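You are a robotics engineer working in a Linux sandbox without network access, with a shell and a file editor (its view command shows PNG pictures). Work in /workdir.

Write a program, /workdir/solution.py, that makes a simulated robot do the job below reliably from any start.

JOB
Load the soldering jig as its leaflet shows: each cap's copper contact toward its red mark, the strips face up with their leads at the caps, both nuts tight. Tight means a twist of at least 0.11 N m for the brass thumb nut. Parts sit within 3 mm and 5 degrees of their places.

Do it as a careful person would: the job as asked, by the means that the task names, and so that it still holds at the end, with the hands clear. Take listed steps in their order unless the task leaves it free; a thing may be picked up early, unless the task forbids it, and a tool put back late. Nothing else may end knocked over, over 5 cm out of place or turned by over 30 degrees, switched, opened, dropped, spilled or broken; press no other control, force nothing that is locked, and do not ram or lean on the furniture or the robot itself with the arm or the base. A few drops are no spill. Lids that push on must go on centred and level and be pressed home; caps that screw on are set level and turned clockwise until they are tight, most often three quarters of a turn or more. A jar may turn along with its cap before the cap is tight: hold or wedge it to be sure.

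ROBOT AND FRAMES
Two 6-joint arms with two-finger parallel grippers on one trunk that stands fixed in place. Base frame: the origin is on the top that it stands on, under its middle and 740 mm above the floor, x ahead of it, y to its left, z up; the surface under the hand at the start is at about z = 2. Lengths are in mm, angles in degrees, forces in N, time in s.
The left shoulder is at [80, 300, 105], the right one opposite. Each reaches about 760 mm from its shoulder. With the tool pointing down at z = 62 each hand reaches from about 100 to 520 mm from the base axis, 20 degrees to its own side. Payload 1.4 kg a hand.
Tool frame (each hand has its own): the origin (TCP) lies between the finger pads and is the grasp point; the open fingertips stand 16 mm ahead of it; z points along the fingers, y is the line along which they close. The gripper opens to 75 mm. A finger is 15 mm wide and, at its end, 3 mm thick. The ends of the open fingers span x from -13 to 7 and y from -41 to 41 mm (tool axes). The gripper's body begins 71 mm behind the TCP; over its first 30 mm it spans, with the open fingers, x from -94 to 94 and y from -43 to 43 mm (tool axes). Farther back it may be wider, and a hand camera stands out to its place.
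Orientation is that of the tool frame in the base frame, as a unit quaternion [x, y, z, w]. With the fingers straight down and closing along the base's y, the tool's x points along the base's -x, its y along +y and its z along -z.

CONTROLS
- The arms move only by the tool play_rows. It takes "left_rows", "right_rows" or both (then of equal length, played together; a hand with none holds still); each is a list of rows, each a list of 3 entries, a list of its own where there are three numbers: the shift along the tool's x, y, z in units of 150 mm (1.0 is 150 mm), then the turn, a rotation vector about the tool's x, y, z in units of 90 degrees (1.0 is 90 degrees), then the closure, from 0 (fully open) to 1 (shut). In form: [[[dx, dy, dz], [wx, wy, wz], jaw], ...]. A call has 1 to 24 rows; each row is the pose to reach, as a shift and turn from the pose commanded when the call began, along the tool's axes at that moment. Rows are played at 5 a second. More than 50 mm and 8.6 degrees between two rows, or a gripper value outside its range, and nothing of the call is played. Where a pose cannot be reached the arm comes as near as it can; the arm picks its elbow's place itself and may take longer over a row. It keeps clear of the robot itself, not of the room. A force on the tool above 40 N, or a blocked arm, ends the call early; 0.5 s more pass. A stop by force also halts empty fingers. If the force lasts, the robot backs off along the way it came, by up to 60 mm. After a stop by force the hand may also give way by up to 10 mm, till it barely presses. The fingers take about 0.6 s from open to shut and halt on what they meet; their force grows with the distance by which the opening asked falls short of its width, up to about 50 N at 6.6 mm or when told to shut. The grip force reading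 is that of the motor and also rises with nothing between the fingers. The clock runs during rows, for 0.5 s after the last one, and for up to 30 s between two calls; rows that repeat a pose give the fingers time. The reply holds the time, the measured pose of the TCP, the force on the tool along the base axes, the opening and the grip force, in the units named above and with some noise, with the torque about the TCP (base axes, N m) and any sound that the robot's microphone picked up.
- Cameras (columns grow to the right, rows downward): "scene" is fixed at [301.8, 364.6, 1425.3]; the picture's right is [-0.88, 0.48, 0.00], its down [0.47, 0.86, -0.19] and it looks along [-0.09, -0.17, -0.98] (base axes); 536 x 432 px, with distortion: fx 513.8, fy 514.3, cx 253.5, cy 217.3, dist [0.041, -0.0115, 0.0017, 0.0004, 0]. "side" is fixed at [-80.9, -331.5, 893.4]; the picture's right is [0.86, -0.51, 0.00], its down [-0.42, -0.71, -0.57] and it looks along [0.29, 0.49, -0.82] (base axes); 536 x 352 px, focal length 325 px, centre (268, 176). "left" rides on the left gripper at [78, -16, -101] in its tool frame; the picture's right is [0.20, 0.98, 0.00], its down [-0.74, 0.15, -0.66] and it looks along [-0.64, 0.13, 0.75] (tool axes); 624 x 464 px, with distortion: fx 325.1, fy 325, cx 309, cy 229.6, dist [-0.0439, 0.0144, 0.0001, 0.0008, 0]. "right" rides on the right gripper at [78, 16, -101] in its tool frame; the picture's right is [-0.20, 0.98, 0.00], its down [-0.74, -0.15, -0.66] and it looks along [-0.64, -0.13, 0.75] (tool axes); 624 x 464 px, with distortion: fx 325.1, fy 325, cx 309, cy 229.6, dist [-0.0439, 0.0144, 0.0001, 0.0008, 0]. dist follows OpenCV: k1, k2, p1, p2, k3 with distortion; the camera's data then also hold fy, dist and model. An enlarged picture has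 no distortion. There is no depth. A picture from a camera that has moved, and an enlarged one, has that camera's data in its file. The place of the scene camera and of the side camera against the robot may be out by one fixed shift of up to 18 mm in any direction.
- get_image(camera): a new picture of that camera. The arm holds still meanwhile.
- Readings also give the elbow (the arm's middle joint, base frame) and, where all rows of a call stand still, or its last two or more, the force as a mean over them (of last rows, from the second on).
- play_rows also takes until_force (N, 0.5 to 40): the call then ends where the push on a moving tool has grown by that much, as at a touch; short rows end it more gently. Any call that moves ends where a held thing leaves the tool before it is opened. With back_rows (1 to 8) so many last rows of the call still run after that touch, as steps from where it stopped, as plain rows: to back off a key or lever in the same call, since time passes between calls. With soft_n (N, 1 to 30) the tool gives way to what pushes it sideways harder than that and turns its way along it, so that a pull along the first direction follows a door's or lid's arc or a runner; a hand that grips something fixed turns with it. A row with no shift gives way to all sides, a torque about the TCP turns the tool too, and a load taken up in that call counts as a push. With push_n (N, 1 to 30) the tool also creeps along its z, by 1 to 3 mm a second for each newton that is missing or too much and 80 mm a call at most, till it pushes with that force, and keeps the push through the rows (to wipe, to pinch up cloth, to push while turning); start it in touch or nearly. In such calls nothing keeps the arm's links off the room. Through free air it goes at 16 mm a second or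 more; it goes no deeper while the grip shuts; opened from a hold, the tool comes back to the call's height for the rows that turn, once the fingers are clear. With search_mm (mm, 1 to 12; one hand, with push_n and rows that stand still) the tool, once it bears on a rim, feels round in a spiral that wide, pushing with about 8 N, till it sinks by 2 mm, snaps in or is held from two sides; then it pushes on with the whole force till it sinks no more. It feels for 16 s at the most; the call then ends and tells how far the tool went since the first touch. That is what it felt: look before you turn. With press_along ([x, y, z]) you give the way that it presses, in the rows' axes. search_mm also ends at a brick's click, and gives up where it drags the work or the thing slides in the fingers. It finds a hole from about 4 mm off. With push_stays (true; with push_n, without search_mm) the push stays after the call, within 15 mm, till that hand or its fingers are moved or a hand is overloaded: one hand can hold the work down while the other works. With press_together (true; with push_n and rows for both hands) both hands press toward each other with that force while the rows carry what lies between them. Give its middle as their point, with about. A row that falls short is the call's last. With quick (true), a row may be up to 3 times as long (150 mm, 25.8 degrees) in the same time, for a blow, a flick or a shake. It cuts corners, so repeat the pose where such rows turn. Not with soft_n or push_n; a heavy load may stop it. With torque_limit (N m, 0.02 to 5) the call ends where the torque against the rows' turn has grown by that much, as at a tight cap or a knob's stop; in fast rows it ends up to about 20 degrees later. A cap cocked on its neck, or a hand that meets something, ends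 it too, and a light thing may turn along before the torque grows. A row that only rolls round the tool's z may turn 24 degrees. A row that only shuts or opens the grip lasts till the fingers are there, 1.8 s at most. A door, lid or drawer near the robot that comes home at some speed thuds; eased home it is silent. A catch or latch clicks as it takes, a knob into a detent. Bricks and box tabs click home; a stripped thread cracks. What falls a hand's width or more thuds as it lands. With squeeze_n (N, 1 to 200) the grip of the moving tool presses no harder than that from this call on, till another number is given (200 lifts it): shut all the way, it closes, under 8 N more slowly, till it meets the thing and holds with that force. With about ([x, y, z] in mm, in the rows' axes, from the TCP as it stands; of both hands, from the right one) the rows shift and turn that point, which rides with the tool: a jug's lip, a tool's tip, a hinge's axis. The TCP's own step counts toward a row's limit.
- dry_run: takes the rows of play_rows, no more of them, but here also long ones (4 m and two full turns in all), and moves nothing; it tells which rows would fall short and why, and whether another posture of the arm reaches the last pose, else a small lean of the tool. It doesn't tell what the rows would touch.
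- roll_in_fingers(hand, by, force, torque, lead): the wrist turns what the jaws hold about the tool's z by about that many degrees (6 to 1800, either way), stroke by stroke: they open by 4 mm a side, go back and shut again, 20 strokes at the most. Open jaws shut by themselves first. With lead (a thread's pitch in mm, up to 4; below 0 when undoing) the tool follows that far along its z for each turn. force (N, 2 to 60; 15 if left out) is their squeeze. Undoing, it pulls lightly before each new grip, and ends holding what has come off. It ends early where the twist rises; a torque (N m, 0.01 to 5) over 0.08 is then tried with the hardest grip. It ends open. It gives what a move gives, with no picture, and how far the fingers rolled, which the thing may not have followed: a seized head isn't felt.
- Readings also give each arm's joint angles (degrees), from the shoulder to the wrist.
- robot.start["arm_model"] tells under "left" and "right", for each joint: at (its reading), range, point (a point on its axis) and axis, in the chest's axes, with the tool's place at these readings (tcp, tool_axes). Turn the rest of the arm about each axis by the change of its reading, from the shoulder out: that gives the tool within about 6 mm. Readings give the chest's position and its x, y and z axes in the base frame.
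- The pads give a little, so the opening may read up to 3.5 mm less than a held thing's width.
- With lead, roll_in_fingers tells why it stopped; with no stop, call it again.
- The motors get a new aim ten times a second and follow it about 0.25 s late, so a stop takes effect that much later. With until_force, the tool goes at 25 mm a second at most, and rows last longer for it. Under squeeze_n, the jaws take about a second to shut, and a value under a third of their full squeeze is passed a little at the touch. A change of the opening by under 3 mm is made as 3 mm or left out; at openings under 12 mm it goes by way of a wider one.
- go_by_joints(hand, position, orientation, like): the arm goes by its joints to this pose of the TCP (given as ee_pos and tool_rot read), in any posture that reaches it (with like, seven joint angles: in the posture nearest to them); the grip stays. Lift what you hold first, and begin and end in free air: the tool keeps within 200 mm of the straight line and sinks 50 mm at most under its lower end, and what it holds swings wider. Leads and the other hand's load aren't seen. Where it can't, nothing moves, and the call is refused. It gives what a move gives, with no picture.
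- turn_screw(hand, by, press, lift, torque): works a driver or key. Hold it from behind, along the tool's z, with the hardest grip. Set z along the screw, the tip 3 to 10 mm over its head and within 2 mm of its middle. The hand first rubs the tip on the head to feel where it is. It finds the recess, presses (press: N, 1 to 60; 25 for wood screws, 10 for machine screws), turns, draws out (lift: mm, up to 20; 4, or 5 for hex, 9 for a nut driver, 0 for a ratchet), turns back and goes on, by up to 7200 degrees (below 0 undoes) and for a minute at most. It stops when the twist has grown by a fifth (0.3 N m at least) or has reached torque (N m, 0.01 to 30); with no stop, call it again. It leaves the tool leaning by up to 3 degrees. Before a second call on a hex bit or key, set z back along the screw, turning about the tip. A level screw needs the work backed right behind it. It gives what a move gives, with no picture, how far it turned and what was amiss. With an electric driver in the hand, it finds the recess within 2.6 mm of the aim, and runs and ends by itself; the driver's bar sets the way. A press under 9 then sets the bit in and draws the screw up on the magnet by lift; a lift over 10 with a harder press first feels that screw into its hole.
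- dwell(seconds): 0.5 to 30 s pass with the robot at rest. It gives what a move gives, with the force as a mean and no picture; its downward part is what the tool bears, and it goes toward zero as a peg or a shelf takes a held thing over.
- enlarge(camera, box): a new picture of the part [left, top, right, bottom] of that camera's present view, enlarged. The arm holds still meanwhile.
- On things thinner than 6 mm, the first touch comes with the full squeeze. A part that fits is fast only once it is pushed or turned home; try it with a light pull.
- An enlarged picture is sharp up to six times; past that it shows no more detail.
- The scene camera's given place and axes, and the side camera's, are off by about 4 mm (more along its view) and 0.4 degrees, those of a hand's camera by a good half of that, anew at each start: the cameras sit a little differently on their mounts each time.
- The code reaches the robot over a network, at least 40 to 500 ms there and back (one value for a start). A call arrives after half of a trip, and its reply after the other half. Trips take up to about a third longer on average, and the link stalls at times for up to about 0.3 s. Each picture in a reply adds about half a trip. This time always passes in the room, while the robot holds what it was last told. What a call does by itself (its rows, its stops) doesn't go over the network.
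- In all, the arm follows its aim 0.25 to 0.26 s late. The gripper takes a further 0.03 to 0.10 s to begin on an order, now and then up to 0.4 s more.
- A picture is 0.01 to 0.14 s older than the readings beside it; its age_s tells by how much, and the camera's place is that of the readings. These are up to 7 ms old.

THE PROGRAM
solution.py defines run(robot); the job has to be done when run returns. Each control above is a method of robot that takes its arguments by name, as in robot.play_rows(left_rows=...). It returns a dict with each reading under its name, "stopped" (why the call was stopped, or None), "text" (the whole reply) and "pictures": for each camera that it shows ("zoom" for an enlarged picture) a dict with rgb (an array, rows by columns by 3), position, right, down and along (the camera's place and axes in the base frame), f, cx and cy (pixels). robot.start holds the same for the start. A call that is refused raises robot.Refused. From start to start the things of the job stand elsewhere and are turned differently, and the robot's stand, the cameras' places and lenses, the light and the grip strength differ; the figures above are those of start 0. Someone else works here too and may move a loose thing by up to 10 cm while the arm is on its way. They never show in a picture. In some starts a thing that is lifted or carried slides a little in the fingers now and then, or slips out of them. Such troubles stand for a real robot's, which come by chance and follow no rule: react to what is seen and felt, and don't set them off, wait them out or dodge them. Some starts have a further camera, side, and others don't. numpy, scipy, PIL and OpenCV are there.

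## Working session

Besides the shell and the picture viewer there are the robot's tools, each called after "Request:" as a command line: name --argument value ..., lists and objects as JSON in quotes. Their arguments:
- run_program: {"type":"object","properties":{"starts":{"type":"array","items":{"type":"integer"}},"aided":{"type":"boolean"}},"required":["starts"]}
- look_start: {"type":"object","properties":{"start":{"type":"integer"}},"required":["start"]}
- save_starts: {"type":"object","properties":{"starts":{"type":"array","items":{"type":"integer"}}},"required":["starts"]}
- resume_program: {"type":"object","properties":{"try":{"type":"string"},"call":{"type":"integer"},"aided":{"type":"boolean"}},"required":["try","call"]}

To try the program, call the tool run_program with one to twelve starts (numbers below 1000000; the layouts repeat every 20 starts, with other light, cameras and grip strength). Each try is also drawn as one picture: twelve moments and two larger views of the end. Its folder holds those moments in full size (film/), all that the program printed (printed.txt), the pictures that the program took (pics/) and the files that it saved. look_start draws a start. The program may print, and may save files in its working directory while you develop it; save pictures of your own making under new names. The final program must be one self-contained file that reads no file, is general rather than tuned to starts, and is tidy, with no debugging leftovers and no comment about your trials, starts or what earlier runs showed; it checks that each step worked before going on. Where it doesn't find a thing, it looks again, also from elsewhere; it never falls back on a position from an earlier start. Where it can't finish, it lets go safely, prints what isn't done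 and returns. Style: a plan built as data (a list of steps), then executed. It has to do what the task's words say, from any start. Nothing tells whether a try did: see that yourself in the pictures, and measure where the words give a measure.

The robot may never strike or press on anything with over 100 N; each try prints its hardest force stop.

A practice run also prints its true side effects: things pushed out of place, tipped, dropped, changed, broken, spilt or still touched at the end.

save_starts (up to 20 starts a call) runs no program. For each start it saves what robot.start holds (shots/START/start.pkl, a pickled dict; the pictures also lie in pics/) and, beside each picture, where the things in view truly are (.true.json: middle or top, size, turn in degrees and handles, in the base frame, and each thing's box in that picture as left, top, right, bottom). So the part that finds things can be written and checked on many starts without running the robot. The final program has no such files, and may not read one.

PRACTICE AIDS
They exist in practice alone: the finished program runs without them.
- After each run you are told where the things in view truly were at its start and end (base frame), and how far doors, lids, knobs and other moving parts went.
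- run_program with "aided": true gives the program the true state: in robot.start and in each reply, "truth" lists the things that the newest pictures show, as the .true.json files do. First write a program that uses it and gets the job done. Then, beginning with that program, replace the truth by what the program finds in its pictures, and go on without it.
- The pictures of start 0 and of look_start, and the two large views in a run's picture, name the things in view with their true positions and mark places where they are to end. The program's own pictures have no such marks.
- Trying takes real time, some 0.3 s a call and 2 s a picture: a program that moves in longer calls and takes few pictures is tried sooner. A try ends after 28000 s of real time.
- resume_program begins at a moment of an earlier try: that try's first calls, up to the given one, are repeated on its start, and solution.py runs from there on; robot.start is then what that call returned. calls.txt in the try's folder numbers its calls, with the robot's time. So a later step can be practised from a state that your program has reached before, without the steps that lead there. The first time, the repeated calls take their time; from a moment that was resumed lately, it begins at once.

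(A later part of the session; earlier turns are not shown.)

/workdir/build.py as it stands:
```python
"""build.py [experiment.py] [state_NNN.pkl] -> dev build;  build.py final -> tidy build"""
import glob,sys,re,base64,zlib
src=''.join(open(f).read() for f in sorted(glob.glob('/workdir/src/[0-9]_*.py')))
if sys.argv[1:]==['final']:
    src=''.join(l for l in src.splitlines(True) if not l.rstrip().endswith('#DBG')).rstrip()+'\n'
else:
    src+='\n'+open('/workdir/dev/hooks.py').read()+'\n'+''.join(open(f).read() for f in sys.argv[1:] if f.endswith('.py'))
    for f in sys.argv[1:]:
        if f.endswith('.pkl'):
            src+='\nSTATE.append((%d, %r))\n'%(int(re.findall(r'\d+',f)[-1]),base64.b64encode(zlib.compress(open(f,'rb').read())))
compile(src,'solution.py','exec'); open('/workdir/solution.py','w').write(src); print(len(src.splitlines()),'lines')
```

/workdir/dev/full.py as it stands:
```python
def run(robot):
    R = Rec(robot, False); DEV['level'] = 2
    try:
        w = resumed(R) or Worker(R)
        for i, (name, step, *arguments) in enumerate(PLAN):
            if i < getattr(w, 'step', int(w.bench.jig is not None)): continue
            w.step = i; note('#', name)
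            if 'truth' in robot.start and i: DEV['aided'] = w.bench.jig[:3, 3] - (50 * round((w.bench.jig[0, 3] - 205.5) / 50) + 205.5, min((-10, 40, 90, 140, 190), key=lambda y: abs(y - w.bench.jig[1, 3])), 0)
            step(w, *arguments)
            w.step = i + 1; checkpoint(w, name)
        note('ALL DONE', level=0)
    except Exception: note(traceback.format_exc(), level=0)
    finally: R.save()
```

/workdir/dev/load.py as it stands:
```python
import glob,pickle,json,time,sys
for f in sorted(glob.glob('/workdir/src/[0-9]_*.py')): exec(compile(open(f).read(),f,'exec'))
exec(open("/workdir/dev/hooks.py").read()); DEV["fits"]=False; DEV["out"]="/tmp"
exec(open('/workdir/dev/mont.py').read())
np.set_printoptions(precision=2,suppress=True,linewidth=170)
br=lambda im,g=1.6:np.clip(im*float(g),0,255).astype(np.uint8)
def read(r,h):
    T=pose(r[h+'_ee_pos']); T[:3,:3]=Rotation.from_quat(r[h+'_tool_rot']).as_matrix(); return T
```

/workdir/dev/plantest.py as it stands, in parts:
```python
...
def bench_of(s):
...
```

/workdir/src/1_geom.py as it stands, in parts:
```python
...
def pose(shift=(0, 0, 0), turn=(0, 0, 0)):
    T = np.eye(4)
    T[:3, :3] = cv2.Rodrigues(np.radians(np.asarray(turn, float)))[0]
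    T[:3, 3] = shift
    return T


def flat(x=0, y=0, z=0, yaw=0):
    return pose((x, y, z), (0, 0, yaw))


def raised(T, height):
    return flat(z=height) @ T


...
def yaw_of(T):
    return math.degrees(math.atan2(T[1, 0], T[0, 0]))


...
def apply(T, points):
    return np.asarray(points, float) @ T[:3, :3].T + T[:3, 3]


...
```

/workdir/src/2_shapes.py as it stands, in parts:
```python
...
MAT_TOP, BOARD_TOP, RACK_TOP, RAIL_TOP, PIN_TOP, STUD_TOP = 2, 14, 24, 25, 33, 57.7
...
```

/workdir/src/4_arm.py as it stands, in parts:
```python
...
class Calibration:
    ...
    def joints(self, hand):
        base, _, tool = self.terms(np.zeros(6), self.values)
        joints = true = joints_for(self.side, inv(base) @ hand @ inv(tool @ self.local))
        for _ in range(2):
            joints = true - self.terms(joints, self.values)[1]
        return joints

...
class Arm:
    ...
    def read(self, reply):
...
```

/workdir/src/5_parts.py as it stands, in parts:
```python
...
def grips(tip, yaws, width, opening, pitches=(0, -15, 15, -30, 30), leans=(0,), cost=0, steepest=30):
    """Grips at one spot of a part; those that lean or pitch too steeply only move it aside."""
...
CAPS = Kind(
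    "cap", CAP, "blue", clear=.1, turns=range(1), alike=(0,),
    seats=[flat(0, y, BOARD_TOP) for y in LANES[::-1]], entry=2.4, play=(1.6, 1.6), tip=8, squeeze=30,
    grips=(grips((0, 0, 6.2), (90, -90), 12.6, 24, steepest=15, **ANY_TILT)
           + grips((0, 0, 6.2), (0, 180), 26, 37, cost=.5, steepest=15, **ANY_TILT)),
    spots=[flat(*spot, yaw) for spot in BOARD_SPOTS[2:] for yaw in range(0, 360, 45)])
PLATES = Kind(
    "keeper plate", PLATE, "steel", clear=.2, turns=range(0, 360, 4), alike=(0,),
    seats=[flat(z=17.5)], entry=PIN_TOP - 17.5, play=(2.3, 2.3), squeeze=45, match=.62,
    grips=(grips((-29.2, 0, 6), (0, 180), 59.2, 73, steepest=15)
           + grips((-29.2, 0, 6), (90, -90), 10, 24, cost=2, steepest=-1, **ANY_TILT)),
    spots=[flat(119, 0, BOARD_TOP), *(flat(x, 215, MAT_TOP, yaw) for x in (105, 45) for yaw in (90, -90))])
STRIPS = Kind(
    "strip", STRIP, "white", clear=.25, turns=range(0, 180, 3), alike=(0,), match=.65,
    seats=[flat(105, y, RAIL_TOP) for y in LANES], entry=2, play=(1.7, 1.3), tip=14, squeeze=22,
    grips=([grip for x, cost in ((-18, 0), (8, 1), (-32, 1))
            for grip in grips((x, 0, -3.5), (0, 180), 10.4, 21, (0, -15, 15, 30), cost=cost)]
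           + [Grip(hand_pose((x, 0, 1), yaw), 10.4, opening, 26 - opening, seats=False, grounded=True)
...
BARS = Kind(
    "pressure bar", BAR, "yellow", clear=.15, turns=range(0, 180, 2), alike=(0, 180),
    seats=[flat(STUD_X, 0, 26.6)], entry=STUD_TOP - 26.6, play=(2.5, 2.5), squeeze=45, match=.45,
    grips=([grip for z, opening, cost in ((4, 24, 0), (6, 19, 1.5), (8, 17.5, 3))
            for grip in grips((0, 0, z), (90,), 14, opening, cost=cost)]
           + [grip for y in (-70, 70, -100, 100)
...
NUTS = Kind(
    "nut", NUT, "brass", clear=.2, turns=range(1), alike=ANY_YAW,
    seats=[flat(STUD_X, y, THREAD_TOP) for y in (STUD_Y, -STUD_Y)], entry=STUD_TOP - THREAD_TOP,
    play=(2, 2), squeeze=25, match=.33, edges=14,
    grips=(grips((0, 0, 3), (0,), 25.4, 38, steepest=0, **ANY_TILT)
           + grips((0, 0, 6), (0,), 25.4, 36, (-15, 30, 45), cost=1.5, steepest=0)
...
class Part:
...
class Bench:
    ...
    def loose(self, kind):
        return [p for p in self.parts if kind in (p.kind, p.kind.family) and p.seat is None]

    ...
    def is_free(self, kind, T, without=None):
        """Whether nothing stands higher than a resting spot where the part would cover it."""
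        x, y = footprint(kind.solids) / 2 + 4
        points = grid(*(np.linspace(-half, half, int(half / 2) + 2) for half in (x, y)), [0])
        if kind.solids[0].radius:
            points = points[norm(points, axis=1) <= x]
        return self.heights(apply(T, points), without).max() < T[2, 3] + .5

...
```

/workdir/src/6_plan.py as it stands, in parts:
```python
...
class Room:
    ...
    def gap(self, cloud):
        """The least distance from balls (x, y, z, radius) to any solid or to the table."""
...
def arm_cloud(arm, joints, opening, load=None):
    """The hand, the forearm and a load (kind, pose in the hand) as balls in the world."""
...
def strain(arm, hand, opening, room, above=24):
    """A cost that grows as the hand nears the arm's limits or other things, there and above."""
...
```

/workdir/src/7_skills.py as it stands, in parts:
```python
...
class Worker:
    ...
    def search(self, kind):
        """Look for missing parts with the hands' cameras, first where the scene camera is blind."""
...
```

View /workdir/runs/050_start95/pics/894_right.png

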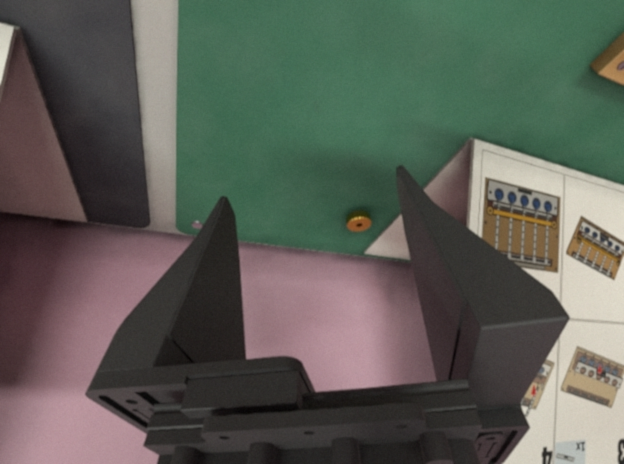

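```bash
cd /workdir && cat > /tmp/w/dist.py <<'EOF'
import re,glob,numpy as np
# displacements: a 'move' line followed by TROUBLE 'not where it was', then the next spotted list
for f in sorted(glob.glob('/workdir/runs/*/notes.txt')):
    L=open(f).read().split('\n')
    for i,l in enumerate(L):
        if 'TROUBLE' in l and 'not where it was' in l:
            mv=[x for x in L[:i] if re.search(r'\] move ',x)]
            if not mv: continue
            m=mv[-1]; 
            nums=re.findall(r'\[([-\d. ]+)\]',m)
            try: a=np.array(nums[1].split(),float)
            except: continue
            kind=m.split('move ')[1].split()[0]
            sp=[x for x in L[i:i+140] if 'spotted' in x and kind in x]
            prev=[x for x in L[:i] if 'spotted' in x and kind in x]
            def pos(x):
                n=re.findall(r'\[([-\d. ]+)\]',x); return np.array(n[1].split(),float)
            def sh(x): return float(re.search(r'spotted [a-z ]+ ([\d.]+)',x).group(1))
            P=[pos(x) for x in prev if sh(x)>.5]
            new=[pos(x) for x in sp if sh(x)>.5 and all(np.linalg.norm(pos(x)[:2]-p[:2])>15 for p in P)]
            print(f.split('/')[-2],kind,a[:2].round(),'->',new[0][:2].round() if new else None, round(np.linalg.norm(new[0][:2]-a[:2])) if new else '')
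EOF
python3 /tmp/w/dist.py | tail -50
```

```text
027_start14 cap [  4. -24.] -> None 
027_start14 cap [  4. -24.] -> None 
027_start14 cap [  4. -24.] -> None 
027_start14 cap [-32. 311.] -> None 
027_start14 cap [-32. 311.] -> None 
027_start14 cap [-32. 311.] -> None 
027_start14 cap [-32. 311.] -> None 
027_start14 cap [-32. 311.] -> None 
027_start14 cap [-32. 311.] -> None 
027_start14 cap [-32. 311.] -> None 
027_start14 cap [-32. 311.] -> None 
027_start14 cap [ 3. 53.] -> None 
027_start14 cap [  4. 104.] -> None 
027_start16 nut [ 112. -130.] -> [ 113. -131.] 2
027_start16 nut [ 113. -131.] -> None 
027_start16 nut [ 113. -131.] -> None 
027_start16 nut [ 113. -131.] -> None 
027_start16 nut [ 113. -131.] -> None 
027_start16 nut [ 113. -131.] -> None 
027_start16 nut [ 113. -131.] -> None 
027_start16 nut [ 113. -131.] -> None 
027_start16 nut [ 113. -131.] -> None 
027_start16 nut [ 113. -131.] -> None 
027_start16 nut [ 113. -131.] -> None 
027_start5 cap [-41. 385.] -> None 
028_start16 nut [ 246. -290.] -> [ 171. -276.] 77
028_start19 cap [241. 307.] -> None 
031_start16 nut [ 246. -290.] -> [ 171. -276.] 77
032_start23 cap [167. 344.] -> [183. 280.] 66
032_start32 cap [163. 323.] -> [ 77. 273.] 99
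032_start39 cap [146. 318.] -> [ 71. 274.] 87
033_start29 nut [ 20. 192.] -> None 
033_start29 nut [ 20. 191.] -> None 
034_start29 nut [ 174. -301.] -> [  29. -196.] 179
034_start29 nut [ 175. -300.] -> [  29. -196.] 179
034_start29 nut [ 174. -301.] -> [  29. -196.] 179
034_start29 nut [101. 199.] -> None 
034_start29 nut [101. 199.] -> None 
039_start41 cap [2. 1.] -> None 
042_start43 cap [112. -26.] -> [107. -25.] 5
043_start65 nut [ 344. -331.] -> [ 419. -379.] 89
043_start67 cap [ -4. 310.] -> [ 60. 279.] 72
047_start76 strip [149.  -0.] -> [143. 102.] 103
047_start76 strip [149.  -2.] -> None 
050_start84 cap [ -7. 297.] -> [  5. 324.] 30
050_start87 cap [141. 326.] -> [210. 297.] 75
050_start88 nut [  20. -195.] -> [  74. -186.] 55
050_start89 nut [ 180. -341.] -> [ 221. -298.] 59
050_start91 cap [ 77. 305.] -> [130. 310.] 53
050_start95 nut [ 317. -256.] -> [ 400. -241.] 84
```

```bash
cd /workdir && cat > /tmp/w/cov.py <<'EOF'
exec(open('dev/plantest.py').read().split("if __name__")[0])
rng=np.random.default_rng(0)
def takeable(w,part,room):
    kind=part.kind
    for grip in sorted(kind.grips,key=lambda g:g.cost):
        for arm in w.arms:
            for turn in kind.alike:
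                if strain(arm,part.pose@flat(yaw=turn)@grip.hand,grip.opening,room)<np.inf: return grip
    return None
bad=[]; tot={}
for s in map(int,sys.argv[1].split(',')):
    w=bench_of(s); b=w.bench; b.berth=0
    for kind in (CAPS,NUTS):
        if kind is NUTS:
            b.parts=[p for p in b.parts if p.kind is NUTS]+[Part(k,b.jig@T,i) for k in (CAPS,PLATES,STRIPS,BARS) for i,T in enumerate(k.seats)]
        for p in b.loose(kind):
            T0=p.pose
            for _ in range(int(sys.argv[2])*(3 if kind is NUTS else 1)):
                r=rng.uniform(30,100); a=rng.uniform(0,2*np.pi)
                p.pose=flat(r*np.cos(a),r*np.sin(a))@T0@flat(yaw=rng.uniform(-30,30))
                room=b.room(p)
                if room.gap(np.array([[*p.pose[:2,3],MAT_TOP+kind.reach+5.1,kind.reach+5]]))<0 or not b.is_free(kind,p.pose,p): continue
                g=takeable(w,p,room)
                t=tot.setdefault(kind.name,[0,0]); t[0]+=1
                if g is None:
                    t[1]+=1; bad.append((s,kind.name,np.round(apply(inv(b.jig),p.pose[:3,3])[:2]).tolist(),np.round(p.pose[:2,3]).tolist(),round(yaw_of(p.pose))))
            p.pose=T0
for x in bad: print(x)
print(tot)
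EOF
(OPENBLAS_NUM_THREADS=1 timeout 560 python3 /tmp/w/cov.py 0,1,2,3,4,5,6,7,8,9 10 > /tmp/w/cov_a.txt 2>&1 & OPENBLAS_NUM_THREADS=1 timeout 560 python3 /tmp/w/cov.py 10,11,12,13,14,15,16,17,18,19 10 > /tmp/w/cov_b.txt 2>&1; wait); cat /tmp/w/cov_a.txt /tmp/w/cov_b.txt
```

```text
(2, 'cap', [356.0, 300.0], [611.0, 490.0], 21)
(5, 'nut', [412.0, -262.0], [668.0, -272.0], 22)
(7, 'nut', [374.0, -257.0], [630.0, -267.0], -21)
(7, 'nut', [383.0, -247.0], [638.0, -257.0], 26)
(8, 'cap', [382.0, 237.0], [588.0, 377.0], 48)
(8, 'nut', [407.0, -445.0], [613.0, -305.0], -23)
(8, 'nut', [417.0, -280.0], [623.0, -140.0], 25)
{'cap': [361, 2], 'nut': [487, 5]}
(11, 'cap', [380.0, 219.0], [635.0, 209.0], -4)
(15, 'nut', [412.0, -243.0], [668.0, -103.0], 8)
(15, 'nut', [380.0, -245.0], [635.0, -105.0], -6)
(15, 'nut', [365.0, -237.0], [621.0, -97.0], -19)
{'cap': [354, 1], 'nut': [457, 3]}
```

```bash
cd /workdir && cat > /tmp/w/cov2.py <<'EOF'
exec(open('dev/plantest.py').read().split("if __name__")[0])
cases=[eval(l) for f in 'ab' for l in open(f'/tmp/w/cov_{f}.txt') if l.startswith('(')]+[(15,'nut',[400,-241],0,0)]
for s,name,xy,_,yaw0 in cases:
    w=bench_of(s); b=w.bench; b.berth=0; kind=CAPS if name=='cap' else NUTS
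    b.parts=[]
    room=b.room(); T=b.jig@flat(*xy,2,yaw0); res=[]
    tip=(0,0,6.2) if kind is CAPS else (0,0,3)
    for pitch in (-45,-30,-15,0,15,30,38,45,50):
      for lean in (0,-9,9,-14,14,-18,18):
        for op in ((24,) if kind is CAPS else (38,32)):
          for g in grips(tip,(0,90,180,270) if kind is CAPS else range(0,360,9),25.4,op,(pitch,),(lean,)):
            for arm in w.arms:
                js=[arm.calibration.joints(raised(T@g.hand,h)) for h in (0,24)]
                if min(map(joint_margin,js))>2:
                    res.append((round(min(room.gap(arm_cloud(arm,q,op)) for q in js),1),arm.side,pitch,lean,op,round(yaw_of(g.hand))))
    res.sort(reverse=True)
    ok=sorted([r for r in res if r[0]>.2],key=lambda r:(abs(r[3]),abs(r[2])))
    print(s,name,xy,'best',[tuple(map(str,r)) for r in res[:1]],'ok',[tuple(map(str,r)) for r in ok[:2]],flush=True)
EOF
OPENBLAS_NUM_THREADS=1 python3 /tmp/w/cov2.py
```

```text
2 cap [356.0, 300.0] best [('4.3', 'left', '38', '-18', '24', '180')] ok [('4.3', 'left', '30', '-14', '24', '180'), ('1.6', 'left', '38', '-14', '24', '180')]
5 nut [412.0, -262.0] best [('-5.4', 'right', '45', '18', '38', '171')] ok []
7 nut [374.0, -257.0] best [('1.1', 'right', '38', '-18', '38', '-63')] ok [('1.0', 'right', '45', '-9', '38', '-81'), ('0.6', 'right', '45', '-9', '32', '-81')]
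7 nut [383.0, -247.0] best [('-1.4', 'right', '45', '-18', '38', '-117')] ok []
8 cap [382.0, 237.0] best [('0.1', 'left', '-30', '14', '24', '-90')] ok []
8 nut [407.0, -445.0] best [('1.1', 'right', '38', '18', '38', '108')] ok [('0.7', 'right', '-30', '-18', '32', '-72'), ('0.6', 'right', '-30', '-18', '38', '-72')]
8 nut [417.0, -280.0] best [('-0.3', 'right', '-30', '18', '38', '63')] ok []
11 cap [380.0, 219.0] best [('4.3', 'left', '38', '18', '24', '90')] ok [('2.3', 'left', '30', '-14', '24', '180'), ('3.7', 'left', '38', '-14', '24', '180')]
15 nut [412.0, -243.0] best [('-7.0', 'right', '45', '-18', '38', '-108')] ok []
15 nut [380.0, -245.0] best [('1.1', 'right', '38', '-18', '38', '-81')] ok [('1.1', 'right', '38', '-18', '38', '-81'), ('1.1', 'right', '38', '-18', '32', '-81')]
15 nut [365.0, -237.0] best [('1.0', 'right', '45', '-9', '38', '-81')] ok [('1.0', 'right', '45', '-9', '38', '-81'), ('0.6', 'right', '45', '-9', '32', '-81')]
15 nut [400, -241] best [('-1.4', 'right', '45', '-18', '38', '-90')] ok []
```

```bash
cd /workdir && python3 build.py dev/full.py && wc -l solution.py && df -h /workdir | tail -1 && du -sh runs
```

```text
2389 lines
2389 solution.py
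/dev/vda        252G   20G   62G  25% /
18G	runs
```

Request:
run_program --starts '[96,97,98,99,100,101,102,103,104,105,106,107]'

```text
start 96: the program ran to its end; ended at 1902 s after 968 calls; force stops 0; side effects: none; picture: runs/051_start96/film.png
truly, at the start (base frame, mm): blue switch cap middle [249.0, 392.0, 8.0], turned -147.0 degrees; short led strip middle [309.0, -164.0, 27.0], turned 180.0 degrees; blue switch cap middle [230.0, 513.0, 8.0], turned 7.0 degrees; short led strip middle [309.0, -195.0, 27.0], turned 180.0 degrees; blue switch cap middle [323.0, 400.0, 8.0], turned 168.0 degrees; short led strip middle [309.0, -226.0, 27.0], turned 180.0 degrees; blue switch cap middle [422.0, 477.0, 8.0], turned -145.0 degrees; short led strip middle [309.0, -257.0, 27.0], turned 180.0 degrees; blue switch cap middle [466.0, 388.0, 8.0], turned 128.0 degrees; short led strip middle [309.0, -288.0, 27.0], turned 180.0 degrees; keeper plate middle [365.0, 305.0, 13.0], turned 0.0 degrees; pressure bar middle [363.0, -117.0, 9.0], turned -5.0 degrees; brass thumb nut middle [502.0, -200.0, 9.0], turned -45.0 degrees; brass thumb nut middle [569.0, -212.0, 9.0], turned 41.0 degrees; scrap tray middle [315.0, -470.0, 16.0], turned -87.0 degrees; jig leaflet middle [631.0, 84.0, 135.0], turned -92.0 degrees
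truly, at the end (base frame, mm): blue switch cap middle [255.0, 90.0, 20.0], turned 180.0 degrees; short led strip middle [347.0, 90.0, 28.0], turned -180.0 degrees; blue switch cap middle [255.0, -14.0, 20.0], turned 180.0 degrees; short led strip middle [347.0, -14.0, 28.0], turned -180.0 degrees; blue switch cap middle [255.0, 142.0, 20.0], turned 180.0 degrees; short led strip middle [347.0, 194.0, 28.0], turned 180.0 degrees; blue switch cap middle [255.0, 38.0, 20.0], turned 180.0 degrees; short led strip middle [346.0, 38.0, 28.0], turned -180.0 degrees; blue switch cap middle [255.0, 194.0, 20.0], turned 180.0 degrees; short led strip middle [346.0, 142.0, 28.0], turned -180.0 degrees; keeper plate middle [249.0, 90.0, 28.0], turned -90.0 degrees; pressure bar middle [310.0, 90.0, 34.0], turned 90.0 degrees; brass thumb nut middle [309.0, 225.0, 47.0], turned -13.0 degrees; brass thumb nut middle [309.0, -45.0, 47.0], turned -34.0 degrees
[968 2136] ALL DONE

start 97: the program ran to its end; ended at 2005 s after 977 calls; force stops 0; side effects: none; picture: runs/051_start97/film.png
truly, at the start (base frame, mm): blue switch cap middle [251.0, 391.0, 8.0], turned -156.0 degrees; short led strip middle [309.0, -164.0, 27.0], turned 180.0 degrees; blue switch cap middle [244.0, 461.0, 8.0], turned 140.0 degrees; short led strip middle [309.0, -195.0, 27.0], turned 180.0 degrees; blue switch cap middle [321.0, 412.0, 8.0], turned 174.0 degrees; short led strip middle [309.0, -226.0, 27.0], turned 180.0 degrees; blue switch cap middle [480.0, 436.0, 8.0], turned 75.0 degrees; short led strip middle [309.0, -257.0, 27.0], turned 180.0 degrees; blue switch cap middle [401.0, 382.0, 8.0], turned 123.0 degrees; short led strip middle [309.0, -288.0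, 27.0], turned 180.0 degrees; keeper plate middle [286.0, 283.0, 13.0], turned 3.0 degrees; pressure bar middle [502.0, -45.0, 9.0], turned -89.0 degrees; brass thumb nut middle [378.0, -124.0, 9.0], turned 99.0 degrees; brass thumb nut middle [481.0, -234.0, 9.0], turned -79.0 degrees; scrap tray middle [315.0, -470.0, 16.0], turned -87.0 degrees; jig leaflet middle [626.0, 98.0, 135.0], turned -89.0 degrees
truly, at the end (base frame, mm): blue switch cap middle [255.0, -14.0, 20.0], turned -179.0 degrees; short led strip middle [346.0, 142.0, 28.0], turned -180.0 degrees; blue switch cap middle [255.0, 142.0, 20.0], turned 180.0 degrees; short led strip middle [346.0, 38.0, 28.0], turned -180.0 degrees; blue switch cap middle [255.0, 38.0, 20.0], turned -180.0 degrees; short led strip middle [347.0, 194.0, 28.0], turned 180.0 degrees; blue switch cap middle [255.0, 194.0, 20.0], turned -180.0 degrees; short led strip middle [347.0, -14.0, 28.0], turned -180.0 degrees; blue switch cap middle [255.0, 90.0, 20.0], turned 180.0 degrees; short led strip middle [346.0, 90.0, 28.0], turned -180.0 degrees; keeper plate middle [249.0, 90.0, 28.0], turned -90.0 degrees; pressure bar middle [310.0, 90.0, 34.0], turned 90.0 degrees; brass thumb nut middle [309.0, -45.0, 47.0], turned 116.0 degrees; brass thumb nut middle [309.0, 225.0, 47.0], turned 32.0 degrees
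[977 2178] ALL DONE

start 98: the program ran to its end; ended at 1780 s after 937 calls; force stops 0; side effects: none; picture: runs/051_start98/film.png
truly, at the start (base frame, mm): blue switch cap middle [248.0, 293.0, 8.0], turned -148.0 degrees; short led strip middle [309.0, -264.0, 27.0], turned 180.0 degrees; blue switch cap middle [273.0, 361.0, 8.0], turned -2.0 degrees; short led strip middle [309.0, -295.0, 27.0], turned 180.0 degrees; blue switch cap middle [341.0, 332.0, 8.0], turned 79.0 degrees; short led strip middle [309.0, -326.0, 27.0], turned 180.0 degrees; blue switch cap middle [434.0, 413.0, 8.0], turned -25.0 degrees; short led strip middle [309.0, -357.0, 27.0], turned 180.0 degrees; blue switch cap middle [516.0, 290.0, 8.0], turned 150.0 degrees; short led strip middle [309.0, -388.0, 27.0], turned 180.0 degrees; keeper plate middle [365.0, 205.0, 13.0], turned 0.0 degrees; pressure bar middle [364.0, -204.0, 9.0], turned -3.0 degrees; brass thumb nut middle [482.0, -251.0, 9.0], turned -85.0 degrees; brass thumb nut middle [484.0, -382.0, 9.0], turned 70.0 degrees; scrap tray middle [315.0, -570.0, 16.0], turned -87.0 degrees; carton of jig spares middle [580.0, 580.0, 50.0], turned -87.0 degrees
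truly, at the end (base frame, mm): blue switch cap middle [255.0, -62.0, 20.0], turned -179.0 degrees; short led strip middle [347.0, 94.0, 28.0], turned -180.0 degrees; blue switch cap middle [255.0, -114.0, 20.0], turned 180.0 degrees; short led strip middle [347.0, -62.0, 28.0], turned -180.0 degrees; blue switch cap middle [255.0, -10.0, 20.0], turned 180.0 degrees; short led strip middle [347.0, 42.0, 28.0], turned -180.0 degrees; blue switch cap middle [255.0, 42.0, 20.0], turned 179.0 degrees; short led strip middle [347.0, -10.0, 28.0], turned -180.0 degrees; blue switch cap middle [255.0, 94.0, 20.0], turned -180.0 degrees; short led strip middle [347.0, -114.0, 28.0], turned -180.0 degrees; keeper plate middle [248.0, -11.0, 28.0], turned -90.0 degrees; pressure bar middle [310.0, -10.0, 34.0], turned 90.0 degrees; brass thumb nut middle [309.0, -145.0, 47.0], turned 67.0 degrees; brass thumb nut middle [309.0, 125.0, 47.0], turned 18.0 degrees
[937 2066] ALL DONE

start 99: the program ran to its end; ended at 2002 s after 994 calls; force stops 0; side effects: none; picture: runs/051_start99/film.png
truly, at the start (base frame, mm): blue switch cap middle [240.0, 340.0, 8.0], turned -150.0 degrees; short led strip middle [310.0, -214.0, 27.0], turned 180.0 degrees; blue switch cap middle [214.0, 466.0, 8.0], turned 147.0 degrees; short led strip middle [310.0, -245.0, 27.0], turned 180.0 degrees; blue switch cap middle [320.0, 365.0, 8.0], turned -170.0 degrees; short led strip middle [310.0, -276.0, 27.0], turned 180.0 degrees; blue switch cap middle [400.0, 358.0, 8.0], turned -78.0 degrees; short led strip middle [310.0, -307.0, 27.0], turned 180.0 degrees; blue switch cap middle [495.0, 346.0, 8.0], turned -9.0 degrees; short led strip middle [310.0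, -338.0, 27.0], turned 180.0 degrees; keeper plate middle [311.0, 248.0, 13.0], turned 180.0 degrees; pressure bar middle [365.0, -158.0, 9.0], turned 0.0 degrees; brass thumb nut middle [438.0, -250.0, 9.0], turned 121.0 degrees; brass thumb nut middle [505.0, -252.0, 9.0], turned -139.0 degrees; scrap tray middle [315.0, -520.0, 16.0], turned -87.0 degrees; jig leaflet middle [634.0, 40.0, 135.0], turned -90.0 degrees
truly, at the end (base frame, mm): blue switch cap middle [255.0, -12.0, 20.0], turned 180.0 degrees; short led strip middle [347.0, 144.0, 28.0], turned -180.0 degrees; blue switch cap middle [255.0, 144.0, 20.0], turned 180.0 degrees; short led strip middle [346.0, -12.0, 28.0], turned -180.0 degrees; blue switch cap middle [255.0, -64.0, 20.0], turned -180.0 degrees; short led strip middle [346.0, 92.0, 28.0], turned -180.0 degrees; blue switch cap middle [255.0, 92.0, 20.0], turned 179.0 degrees; short led strip middle [347.0, 40.0, 28.0], turned -180.0 degrees; blue switch cap middle [255.0, 40.0, 20.0], turned 180.0 degrees; short led strip middle [347.0, -64.0, 28.0], turned -180.0 degrees; keeper plate middle [248.0, 40.0, 28.0], turned -90.0 degrees; pressure bar middle [310.0, 40.0, 34.0], turned 90.0 degrees; brass thumb nut middle [309.0, 175.0, 47.0], turned 43.0 degrees; brass thumb nut middle [309.0, -95.0, 47.0], turned -15.0 degrees
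Trying again: the right arm stopped: stopped in row 6 (right hand): the held thing left the tool; the commanded pose is now the measured one
[557 1172] TROUBLE pressure bar the right arm stopped: stopped in row 6 (right hand): the held thing left the tool; the commanded pose is now the measured one
[994 2247] ALL DONE

start 100: the program ran to its end; ended at 2516 s after 1462 calls; force stops 0; side effects: none; picture: runs/051_start100/film.png
truly, at the start (base frame, mm): blue switch cap middle [200.0, 445.0, 8.0], turned -156.0 degrees; short led strip middle [259.0, -114.0, 27.0], turned 180.0 degrees; blue switch cap middle [201.0, 519.0, 8.0], turned 29.0 degrees; short led strip middle [259.0, -145.0, 27.0], turned 180.0 degrees; blue switch cap middle [279.0, 451.0, 8.0], turned 150.0 degrees; short led strip middle [259.0, -176.0, 27.0], turned 180.0 degrees; blue switch cap middle [296.0, 547.0, 8.0], turned 127.0 degrees; short led strip middle [259.0, -207.0, 27.0], turned 180.0 degrees; blue switch cap middle [503.0, 451.0, 8.0], turned 47.0 degrees; short led strip middle [259.0, -238.0, 27.0], turned 180.0 degrees; keeper plate middle [350.0, 346.0, 13.0], turned -3.0 degrees; pressure bar middle [158.0, -35.0, 9.0], turned -88.0 degrees; brass thumb nut middle [367.0, -42.0, 9.0], turned -167.0 degrees; brass thumb nut middle [430.0, -183.0, 9.0], turned 161.0 degrees; scrap tray middle [265.0, -420.0, 16.0], turned -87.0 degrees; jig leaflet middle [546.0, 74.0, 135.0], turned -86.0 degrees
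truly, at the end (base frame, mm): blue switch cap middle [205.0, 88.0, 20.0], turned 178.0 degrees; short led strip middle [297.0, 244.0, 28.0], turned 180.0 degrees; blue switch cap middle [205.0, 36.0, 20.0], turned 180.0 degrees; short led strip middle [296.0, 192.0, 28.0], turned -180.0 degrees; blue switch cap middle [205.0, 140.0, 20.0], turned 180.0 degrees; short led strip middle [296.0, 140.0, 28.0], turned -180.0 degrees; blue switch cap middle [205.0, 192.0, 20.0], turned -180.0 degrees; short led strip middle [297.0, 36.0, 28.0], turned -180.0 degrees; blue switch cap middle [205.0, 244.0, 20.0], turned -180.0 degrees; short led strip middle [296.0, 88.0, 28.0], turned -180.0 degrees; keeper plate middle [198.0, 140.0, 28.0], turned -90.0 degrees; pressure bar middle [260.0, 140.0, 34.0], turned -90.0 degrees; brass thumb nut middle [259.0, 275.0, 47.0], turned 50.0 degrees; brass thumb nut middle [259.0, 5.0, 47.0], turned -63.0 degrees
Trying again: the fingers met something beside the pressure bar
[573 1164] TROUBLE pressure bar the fingers met something beside the pressure bar
Trying again: the pressure bar did not go into its place
[704 1416] TROUBLE pressure bar the pressure bar did not go into its place
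Trying again: the pressure bar did not go into its place
[853 1771] TROUBLE pressure bar the pressure bar did not go into its place
Trying again: the pressure bar is not in the fingers as it was taken
[1013 2181] TROUBLE pressure bar the pressure bar is not in the fingers as it was taken
Trying again: the left arm stopped: stopped in row 4 (left hand): the held thing left the tool; the commanded pose is now the measured one
[1069 2282] TROUBLE pressure bar the left arm stopped: stopped in row 4 (left hand): the held thing left the tool; the commanded pose is now the measured one
[1462 3098] ALL DONE

start 101: the program ran to its end; ended at 1832 s after 938 calls; force stops 0; side effects: none; picture: runs/051_start101/film.png
truly, at the start (base frame, mm): blue switch cap middle [248.0, 337.0, 8.0], turned -152.0 degrees; short led strip middle [309.0, -264.0, 27.0], turned 180.0 degrees; blue switch cap middle [262.0, 408.0, 8.0], turned 165.0 degrees; short led strip middle [309.0, -295.0, 27.0], turned 180.0 degrees; blue switch cap middle [325.0, 324.0, 8.0], turned 164.0 degrees; short led strip middle [309.0, -326.0, 27.0], turned 180.0 degrees; blue switch cap middle [394.0, 413.0, 8.0], turned 33.0 degrees; short led strip middle [309.0, -357.0, 27.0], turned 180.0 degrees; blue switch cap middle [429.0, 287.0, 8.0], turned -92.0 degrees; short led strip middle [309.0, -388.0, 27.0], turned 180.0 degrees; keeper plate middle [365.0, 205.0, 13.0], turned 0.0 degrees; pressure bar middle [374.0, -186.0, 9.0], turned 0.0 degrees; brass thumb nut middle [451.0, -259.0, 9.0], turned -111.0 degrees; brass thumb nut middle [535.0, -280.0, 9.0], turned -147.0 degrees; scrap tray middle [315.0, -570.0, 16.0], turned -87.0 degrees; carton of jig spares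 middle [580.0, 580.0, 50.0], turned -87.0 degrees
truly, at the end (base frame, mm): blue switch cap middle [255.0, -62.0, 20.0], turned 179.0 degrees; short led strip middle [347.0, 42.0, 28.0], turned -180.0 degrees; blue switch cap middle [255.0, 94.0, 20.0], turned 180.0 degrees; short led strip middle [347.0, -114.0, 28.0], turned 180.0 degrees; blue switch cap middle [255.0, -114.0, 20.0], turned 180.0 degrees; short led strip middle [346.0, 94.0, 28.0], turned -180.0 degrees; blue switch cap middle [255.0, -10.0, 20.0], turned 180.0 degrees; short led strip middle [347.0, -62.0, 28.0], turned -180.0 degrees; blue switch cap middle [255.0, 42.0, 20.0], turned 180.0 degrees; short led strip middle [347.0, -10.0, 28.0], turned -180.0 degrees; keeper plate middle [249.0, -10.0, 28.0], turned -90.0 degrees; pressure bar middle [310.0, -10.0, 34.0], turned 90.0 degrees; brass thumb nut middle [309.0, -145.0, 47.0], turned -61.0 degrees; brass thumb nut middle [309.0, 125.0, 47.0], turned -138.0 degrees
[938 2112] ALL DONE

start 102: the program ran to its end; ended at 2047 s after 1074 calls; force stops 0; side effects: none; picture: runs/051_start102/film.png
truly, at the start (base frame, mm): blue switch cap middle [198.0, 478.0, 8.0], turned -90.0 degrees; short led strip middle [309.0, -64.0, 27.0], turned 180.0 degrees; blue switch cap middle [193.0, 611.0, 8.0], turned -39.0 degrees; short led strip middle [309.0, -95.0, 27.0], turned 180.0 degrees; blue switch cap middle [393.0, 508.0, 8.0], turned -172.0 degrees; short led strip middle [309.0, -126.0, 27.0], turned 180.0 degrees; blue switch cap middle [271.0, 588.0, 8.0], turned 13.0 degrees; short led strip middle [309.0, -157.0, 27.0], turned 180.0 degrees; blue switch cap middle [561.0, 498.0, 8.0],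 turned -151.0 degrees; short led strip middle [309.0, -188.0, 27.0], turned 180.0 degrees; keeper plate middle [384.0, 418.0, 13.0], turned 0.0 degrees; pressure bar middle [291.0, -233.0, 9.0], turned -1.0 degrees; brass thumb nut middle [470.0, -136.0, 9.0], turned 91.0 degrees; brass thumb nut middle [553.0, -162.0, 9.0], turned -32.0 degrees; scrap tray middle [315.0, -370.0, 16.0], turned -87.0 degrees; reflector middle [325.0, -530.0, 144.0], turned -90.0 degrees
truly, at the end (base frame, mm): blue switch cap middle [255.0, 242.0, 20.0], turned 179.0 degrees; short led strip middle [347.0, 294.0, 28.0], turned 180.0 degrees; blue switch cap middle [255.0, 190.0, 20.0], turned 180.0 degrees; short led strip middle [346.0, 242.0, 28.0], turned -180.0 degrees; blue switch cap middle [255.0, 86.0, 20.0], turned 180.0 degrees; short led strip middle [347.0, 190.0, 28.0], turned -180.0 degrees; blue switch cap middle [255.0, 138.0, 20.0], turned 179.0 degrees; short led strip middle [346.0, 86.0, 28.0], turned -180.0 degrees; blue switch cap middle [255.0, 294.0, 20.0], turned 180.0 degrees; short led strip middle [346.0, 138.0, 28.0], turned -180.0 degrees; keeper plate middle [248.0, 190.0, 28.0], turned -90.0 degrees; pressure bar middle [310.0, 190.0, 34.0], turned -90.0 degrees; brass thumb nut middle [309.0, 325.0, 47.0], turned -150.0 degrees; brass thumb nut middle [309.0, 55.0, 47.0], turned 104.0 degrees
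Trying again: a pose is out of the right arm's reach
[596 1188] TROUBLE pressure bar a pose is out of the right arm's reach
[1074 2264] ALL DONE

start 103: the program ran to its end; ended at 1814 s after 964 calls; force stops 0; side effects: none; picture: runs/051_start103/film.png
truly, at the start (base frame, mm): blue switch cap middle [240.0, 440.0, 8.0], turned -150.0 degrees; short led strip middle [309.0, -114.0, 27.0], turned 180.0 degrees; blue switch cap middle [278.0, 514.0, 8.0], turned 16.0 degrees; short led strip middle [309.0, -145.0, 27.0], turned 180.0 degrees; blue switch cap middle [322.0, 444.0, 8.0], turned 162.0 degrees; short led strip middle [309.0, -176.0, 27.0], turned 180.0 degrees; blue switch cap middle [503.0, 479.0, 8.0], turned -12.0 degrees; short led strip middle [309.0, -207.0, 27.0], turned 180.0 degrees; blue switch cap middle [422.0, 484.0, 8.0], turned 124.0 degrees; short led strip middle [309.0, -238.0, 27.0], turned 180.0 degrees; keeper plate middle [367.0, 345.0, 13.0], turned -7.0 degrees; pressure bar middle [363.0, -52.0, 9.0], turned 0.0 degrees; brass thumb nut middle [434.0, -156.0, 9.0], turned 177.0 degrees; brass thumb nut middle [545.0, -273.0, 9.0], turned -76.0 degrees; scrap tray middle [315.0, -420.0, 16.0], turned -87.0 degrees; reflector middle [325.0, -580.0, 144.0], turned -90.0 degrees
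truly, at the end (base frame, mm): blue switch cap middle [255.0, 88.0, 20.0], turned -180.0 degrees; short led strip middle [346.0, 244.0, 28.0], turned 180.0 degrees; blue switch cap middle [255.0, 36.0, 20.0], turned 180.0 degrees; short led strip middle [346.0, 192.0, 28.0], turned -180.0 degrees; blue switch cap middle [255.0, 140.0, 20.0], turned 179.0 degrees; short led strip middle [346.0, 140.0, 28.0], turned 180.0 degrees; blue switch cap middle [255.0, 244.0, 20.0], turned -180.0 degrees; short led strip middle [347.0, 36.0, 28.0], turned -180.0 degrees; blue switch cap middle [255.0, 192.0, 20.0], turned 180.0 degrees; short led strip middle [346.0, 88.0, 28.0], turned -180.0 degrees; keeper plate middle [248.0, 140.0, 28.0], turned -90.0 degrees; pressure bar middle [310.0, 140.0, 34.0], turned -90.0 degrees; brass thumb nut middle [309.0, 275.0, 47.0], turned 9.0 degrees; brass thumb nut middle [309.0, 5.0, 47.0], turned -62.0 degrees
[964 2048] ALL DONE

start 104: the program ran to its end; ended at 1767 s after 939 calls; force stops 0; side effects: none; picture: runs/051_start104/film.png
truly, at the start (base frame, mm): blue switch cap middle [198.0, 437.0, 8.0], turned -154.0 degrees; short led strip middle [259.0, -114.0, 27.0], turned 180.0 degrees; blue switch cap middle [145.0, 517.0, 8.0], turned 65.0 degrees; short led strip middle [259.0, -145.0, 27.0], turned 180.0 degrees; blue switch cap middle [274.0, 424.0, 8.0], turned 169.0 degrees; short led strip middle [259.0, -176.0, 27.0], turned 180.0 degrees; blue switch cap middle [247.0, 519.0, 8.0], turned -129.0 degrees; short led strip middle [259.0, -207.0, 27.0], turned 180.0 degrees; blue switch cap middle [369.0, 440.0, 8.0], turned 121.0 degrees; short led strip middle [259.0, -238.0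, 27.0], turned 180.0 degrees; keeper plate middle [315.0, 355.0, 13.0], turned 0.0 degrees; pressure bar middle [311.0, -39.0, 9.0], turned -1.0 degrees; brass thumb nut middle [382.0, -164.0, 9.0], turned 109.0 degrees; brass thumb nut middle [446.0, -117.0, 9.0], turned -19.0 degrees; scrap tray middle [265.0, -420.0, 16.0], turned -87.0 degrees; jig leaflet middle [584.0, 140.0, 135.0], turned -90.0 degrees
truly, at the end (base frame, mm): blue switch cap middle [205.0, 36.0, 20.0], turned 179.0 degrees; short led strip middle [297.0, 244.0, 28.0], turned 180.0 degrees; blue switch cap middle [205.0, 140.0, 20.0], turned 180.0 degrees; short led strip middle [297.0, 192.0, 28.0], turned 180.0 degrees; blue switch cap middle [205.0, 192.0, 20.0], turned 180.0 degrees; short led strip middle [296.0, 88.0, 28.0], turned -180.0 degrees; blue switch cap middle [205.0, 88.0, 20.0], turned 180.0 degrees; short led strip middle [296.0, 140.0, 28.0], turned -180.0 degrees; blue switch cap middle [205.0, 244.0, 20.0], turned -180.0 degrees; short led strip middle [297.0, 36.0, 28.0], turned -180.0 degrees; keeper plate middle [199.0, 140.0, 28.0], turned -90.0 degrees; pressure bar middle [260.0, 140.0, 34.0], turned -90.0 degrees; brass thumb nut middle [259.0, 275.0, 47.0], turned -66.0 degrees; brass thumb nut middle [259.0, 5.0, 47.0], turned 126.0 degrees
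[939 2116] ALL DONE

start 105: the program ran to its end; ended at 2055 s after 1026 calls; force stops 0; side effects: none; picture: runs/051_start105/film.png
truly, at the start (base frame, mm): blue switch cap middle [236.0, 286.0, 8.0], turned 116.0 degrees; short led strip middle [310.0, -264.0, 27.0], turned 180.0 degrees; blue switch cap middle [192.0, 379.0, 8.0], turned -113.0 degrees; short led strip middle [310.0, -295.0, 27.0], turned 180.0 degrees; blue switch cap middle [363.0, 301.0, 8.0], turned 178.0 degrees; short led strip middle [310.0, -326.0, 27.0], turned 180.0 degrees; blue switch cap middle [277.0, 392.0, 8.0], turned 67.0 degrees; short led strip middle [310.0, -357.0, 27.0], turned 180.0 degrees; blue switch cap middle [449.0, 329.0, 8.0], turned -77.0 degrees; short led strip middle [310.0, -388.0, 27.0], turned 180.0 degrees; keeper plate middle [365.0, 205.0, 13.0], turned 0.0 degrees; pressure bar middle [346.0, -202.0, 9.0], turned 8.0 degrees; brass thumb nut middle [498.0, -279.0, 9.0], turned 81.0 degrees; brass thumb nut middle [599.0, -342.0, 9.0], turned 120.0 degrees; scrap tray middle [315.0, -570.0, 16.0], turned -87.0 degrees; carton of jig spares middle [580.0, 580.0, 50.0], turned -87.0 degrees
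truly, at the end (base frame, mm): blue switch cap middle [255.0, -10.0, 20.0], turned -180.0 degrees; short led strip middle [346.0, 94.0, 28.0], turned -180.0 degrees; blue switch cap middle [255.0, 94.0, 20.0], turned 180.0 degrees; short led strip middle [347.0, -62.0, 28.0], turned -180.0 degrees; blue switch cap middle [255.0, -114.0, 20.0], turned 179.0 degrees; short led strip middle [347.0, 42.0, 28.0], turned -180.0 degrees; blue switch cap middle [255.0, 42.0, 20.0], turned 180.0 degrees; short led strip middle [347.0, -10.0, 28.0], turned -180.0 degrees; blue switch cap middle [255.0, -62.0, 20.0], turned -180.0 degrees; short led strip middle [347.0, -114.0, 28.0], turned 180.0 degrees; keeper plate middle [248.0, -11.0, 28.0], turned -90.0 degrees; pressure bar middle [310.0, -10.0, 34.0], turned 90.0 degrees; brass thumb nut middle [309.0, 125.0, 47.0], turned 38.0 degrees; brass thumb nut middle [309.0, -145.0, 47.0], turned 154.0 degrees
Trying again: the left arm stopped: out of reach
[218  608] TROUBLE cap the left arm stopped: out of reach
[1026 2370] ALL DONE

start 106: the program ran to its end; ended at 1807 s after 887 calls; force stops 0; side effects: none; picture: runs/051_start106/film.png
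truly, at the start (base frame, mm): blue switch cap middle [195.0, 521.0, 8.0], turned -130.0 degrees; short led strip middle [309.0, -64.0, 27.0], turned 180.0 degrees; blue switch cap middle [270.0, 558.0, 8.0], turned 145.0 degrees; short led strip middle [309.0, -95.0, 27.0], turned 180.0 degrees; blue switch cap middle [357.0, 487.0, 8.0], turned 169.0 degrees; short led strip middle [309.0, -126.0, 27.0], turned 180.0 degrees; blue switch cap middle [452.0, 609.0, 8.0], turned -10.0 degrees; short led strip middle [309.0, -157.0, 27.0], turned 180.0 degrees; blue switch cap middle [443.0, 489.0, 8.0], turned -13.0 degrees; short led strip middle [309.0, -188.0, 27.0], turned 180.0 degrees; keeper plate middle [365.0, 405.0, 13.0], turned 0.0 degrees; pressure bar middle [232.0, 7.0, 9.0], turned -4.0 degrees; brass thumb nut middle [437.0, -34.0, 9.0], turned -17.0 degrees; brass thumb nut middle [451.0, -180.0, 9.0], turned -50.0 degrees; scrap tray middle [315.0, -370.0, 16.0], turned -87.0 degrees; reflector middle [325.0, -530.0, 144.0], turned -90.0 degrees
truly, at the end (base frame, mm): blue switch cap middle [255.0, 138.0, 20.0], turned 179.0 degrees; short led strip middle [347.0, 294.0, 28.0], turned 180.0 degrees; blue switch cap middle [255.0, 242.0, 20.0], turned 180.0 degrees; short led strip middle [346.0, 242.0, 28.0], turned 180.0 degrees; blue switch cap middle [255.0, 190.0, 20.0], turned -180.0 degrees; short led strip middle [346.0, 190.0, 28.0], turned 180.0 degrees; blue switch cap middle [255.0, 294.0, 20.0], turned -180.0 degrees; short led strip middle [346.0, 138.0, 28.0], turned 180.0 degrees; blue switch cap middle [255.0, 86.0, 20.0], turned 180.0 degrees; short led strip middle [347.0, 86.0, 28.0], turned 180.0 degrees; keeper plate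 middle [248.0, 190.0, 28.0], turned -90.0 degrees; pressure bar middle [310.0, 190.0, 34.0], turned 90.0 degrees; brass thumb nut middle [309.0, 325.0, 47.0], turned 138.0 degrees; brass thumb nut middle [309.0, 55.0, 47.0], turned -179.0 degrees
[887 2062] ALL DONE

start 107: the program ran to its end; ended at 2105 s after 954 calls; force stops 0; side effects: none; picture: runs/051_start107/film.png
truly, at the start (base frame, mm): blue switch cap middle [251.0, 300.0, 8.0], turned -176.0 degrees; short led strip middle [309.0, -264.0, 27.0], turned 180.0 degrees; blue switch cap middle [202.0, 372.0, 8.0], turned -77.0 degrees; short led strip middle [309.0, -295.0, 27.0], turned 180.0 degrees; blue switch cap middle [317.0, 316.0, 8.0], turned 180.0 degrees; short led strip middle [309.0, -326.0, 27.0], turned 180.0 degrees; blue switch cap middle [324.0, 400.0, 8.0], turned -89.0 degrees; short led strip middle [309.0, -357.0, 27.0], turned 180.0 degrees; blue switch cap middle [396.0, 316.0, 8.0], turned -40.0 degrees; short led strip middle [309.0, -388.0, 27.0], turned 180.0 degrees; keeper plate middle [359.0, 202.0, 13.0], turned 1.0 degrees; pressure bar middle [361.0, -186.0, 9.0], turned -2.0 degrees; brass thumb nut middle [560.0, -246.0, 9.0], turned 58.0 degrees; brass thumb nut middle [576.0, -361.0, 9.0], turned -82.0 degrees; scrap tray middle [315.0, -570.0, 16.0], turned -87.0 degrees; carton of jig spares middle [580.0, 580.0, 50.0], turned -87.0 degrees
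truly, at the end (base frame, mm): blue switch cap middle [255.0, -10.0, 20.0], turned -179.0 degrees; short led strip middle [346.0, 94.0, 28.0], turned 180.0 degrees; blue switch cap middle [255.0, 94.0, 20.0], turned 180.0 degrees; short led strip middle [346.0, -62.0, 28.0], turned -180.0 degrees; blue switch cap middle [255.0, -62.0, 20.0], turned -180.0 degrees; short led strip middle [347.0, 42.0, 28.0], turned -180.0 degrees; blue switch cap middle [255.0, 42.0, 20.0], turned -180.0 degrees; short led strip middle [347.0, -10.0, 28.0], turned -180.0 degrees; blue switch cap middle [255.0, -114.0, 20.0], turned -179.0 degrees; short led strip middle [347.0, -114.0, 28.0], turned -180.0 degrees; keeper plate middle [248.0, -11.0, 28.0], turned -90.0 degrees; pressure bar middle [310.0, -11.0, 34.0], turned 90.0 degrees; brass thumb nut middle [309.0, -145.0, 47.0], turned -160.0 degrees; brass thumb nut middle [309.0, 125.0, 47.0], turned -146.0 degrees
[954 2315] ALL DONE
```

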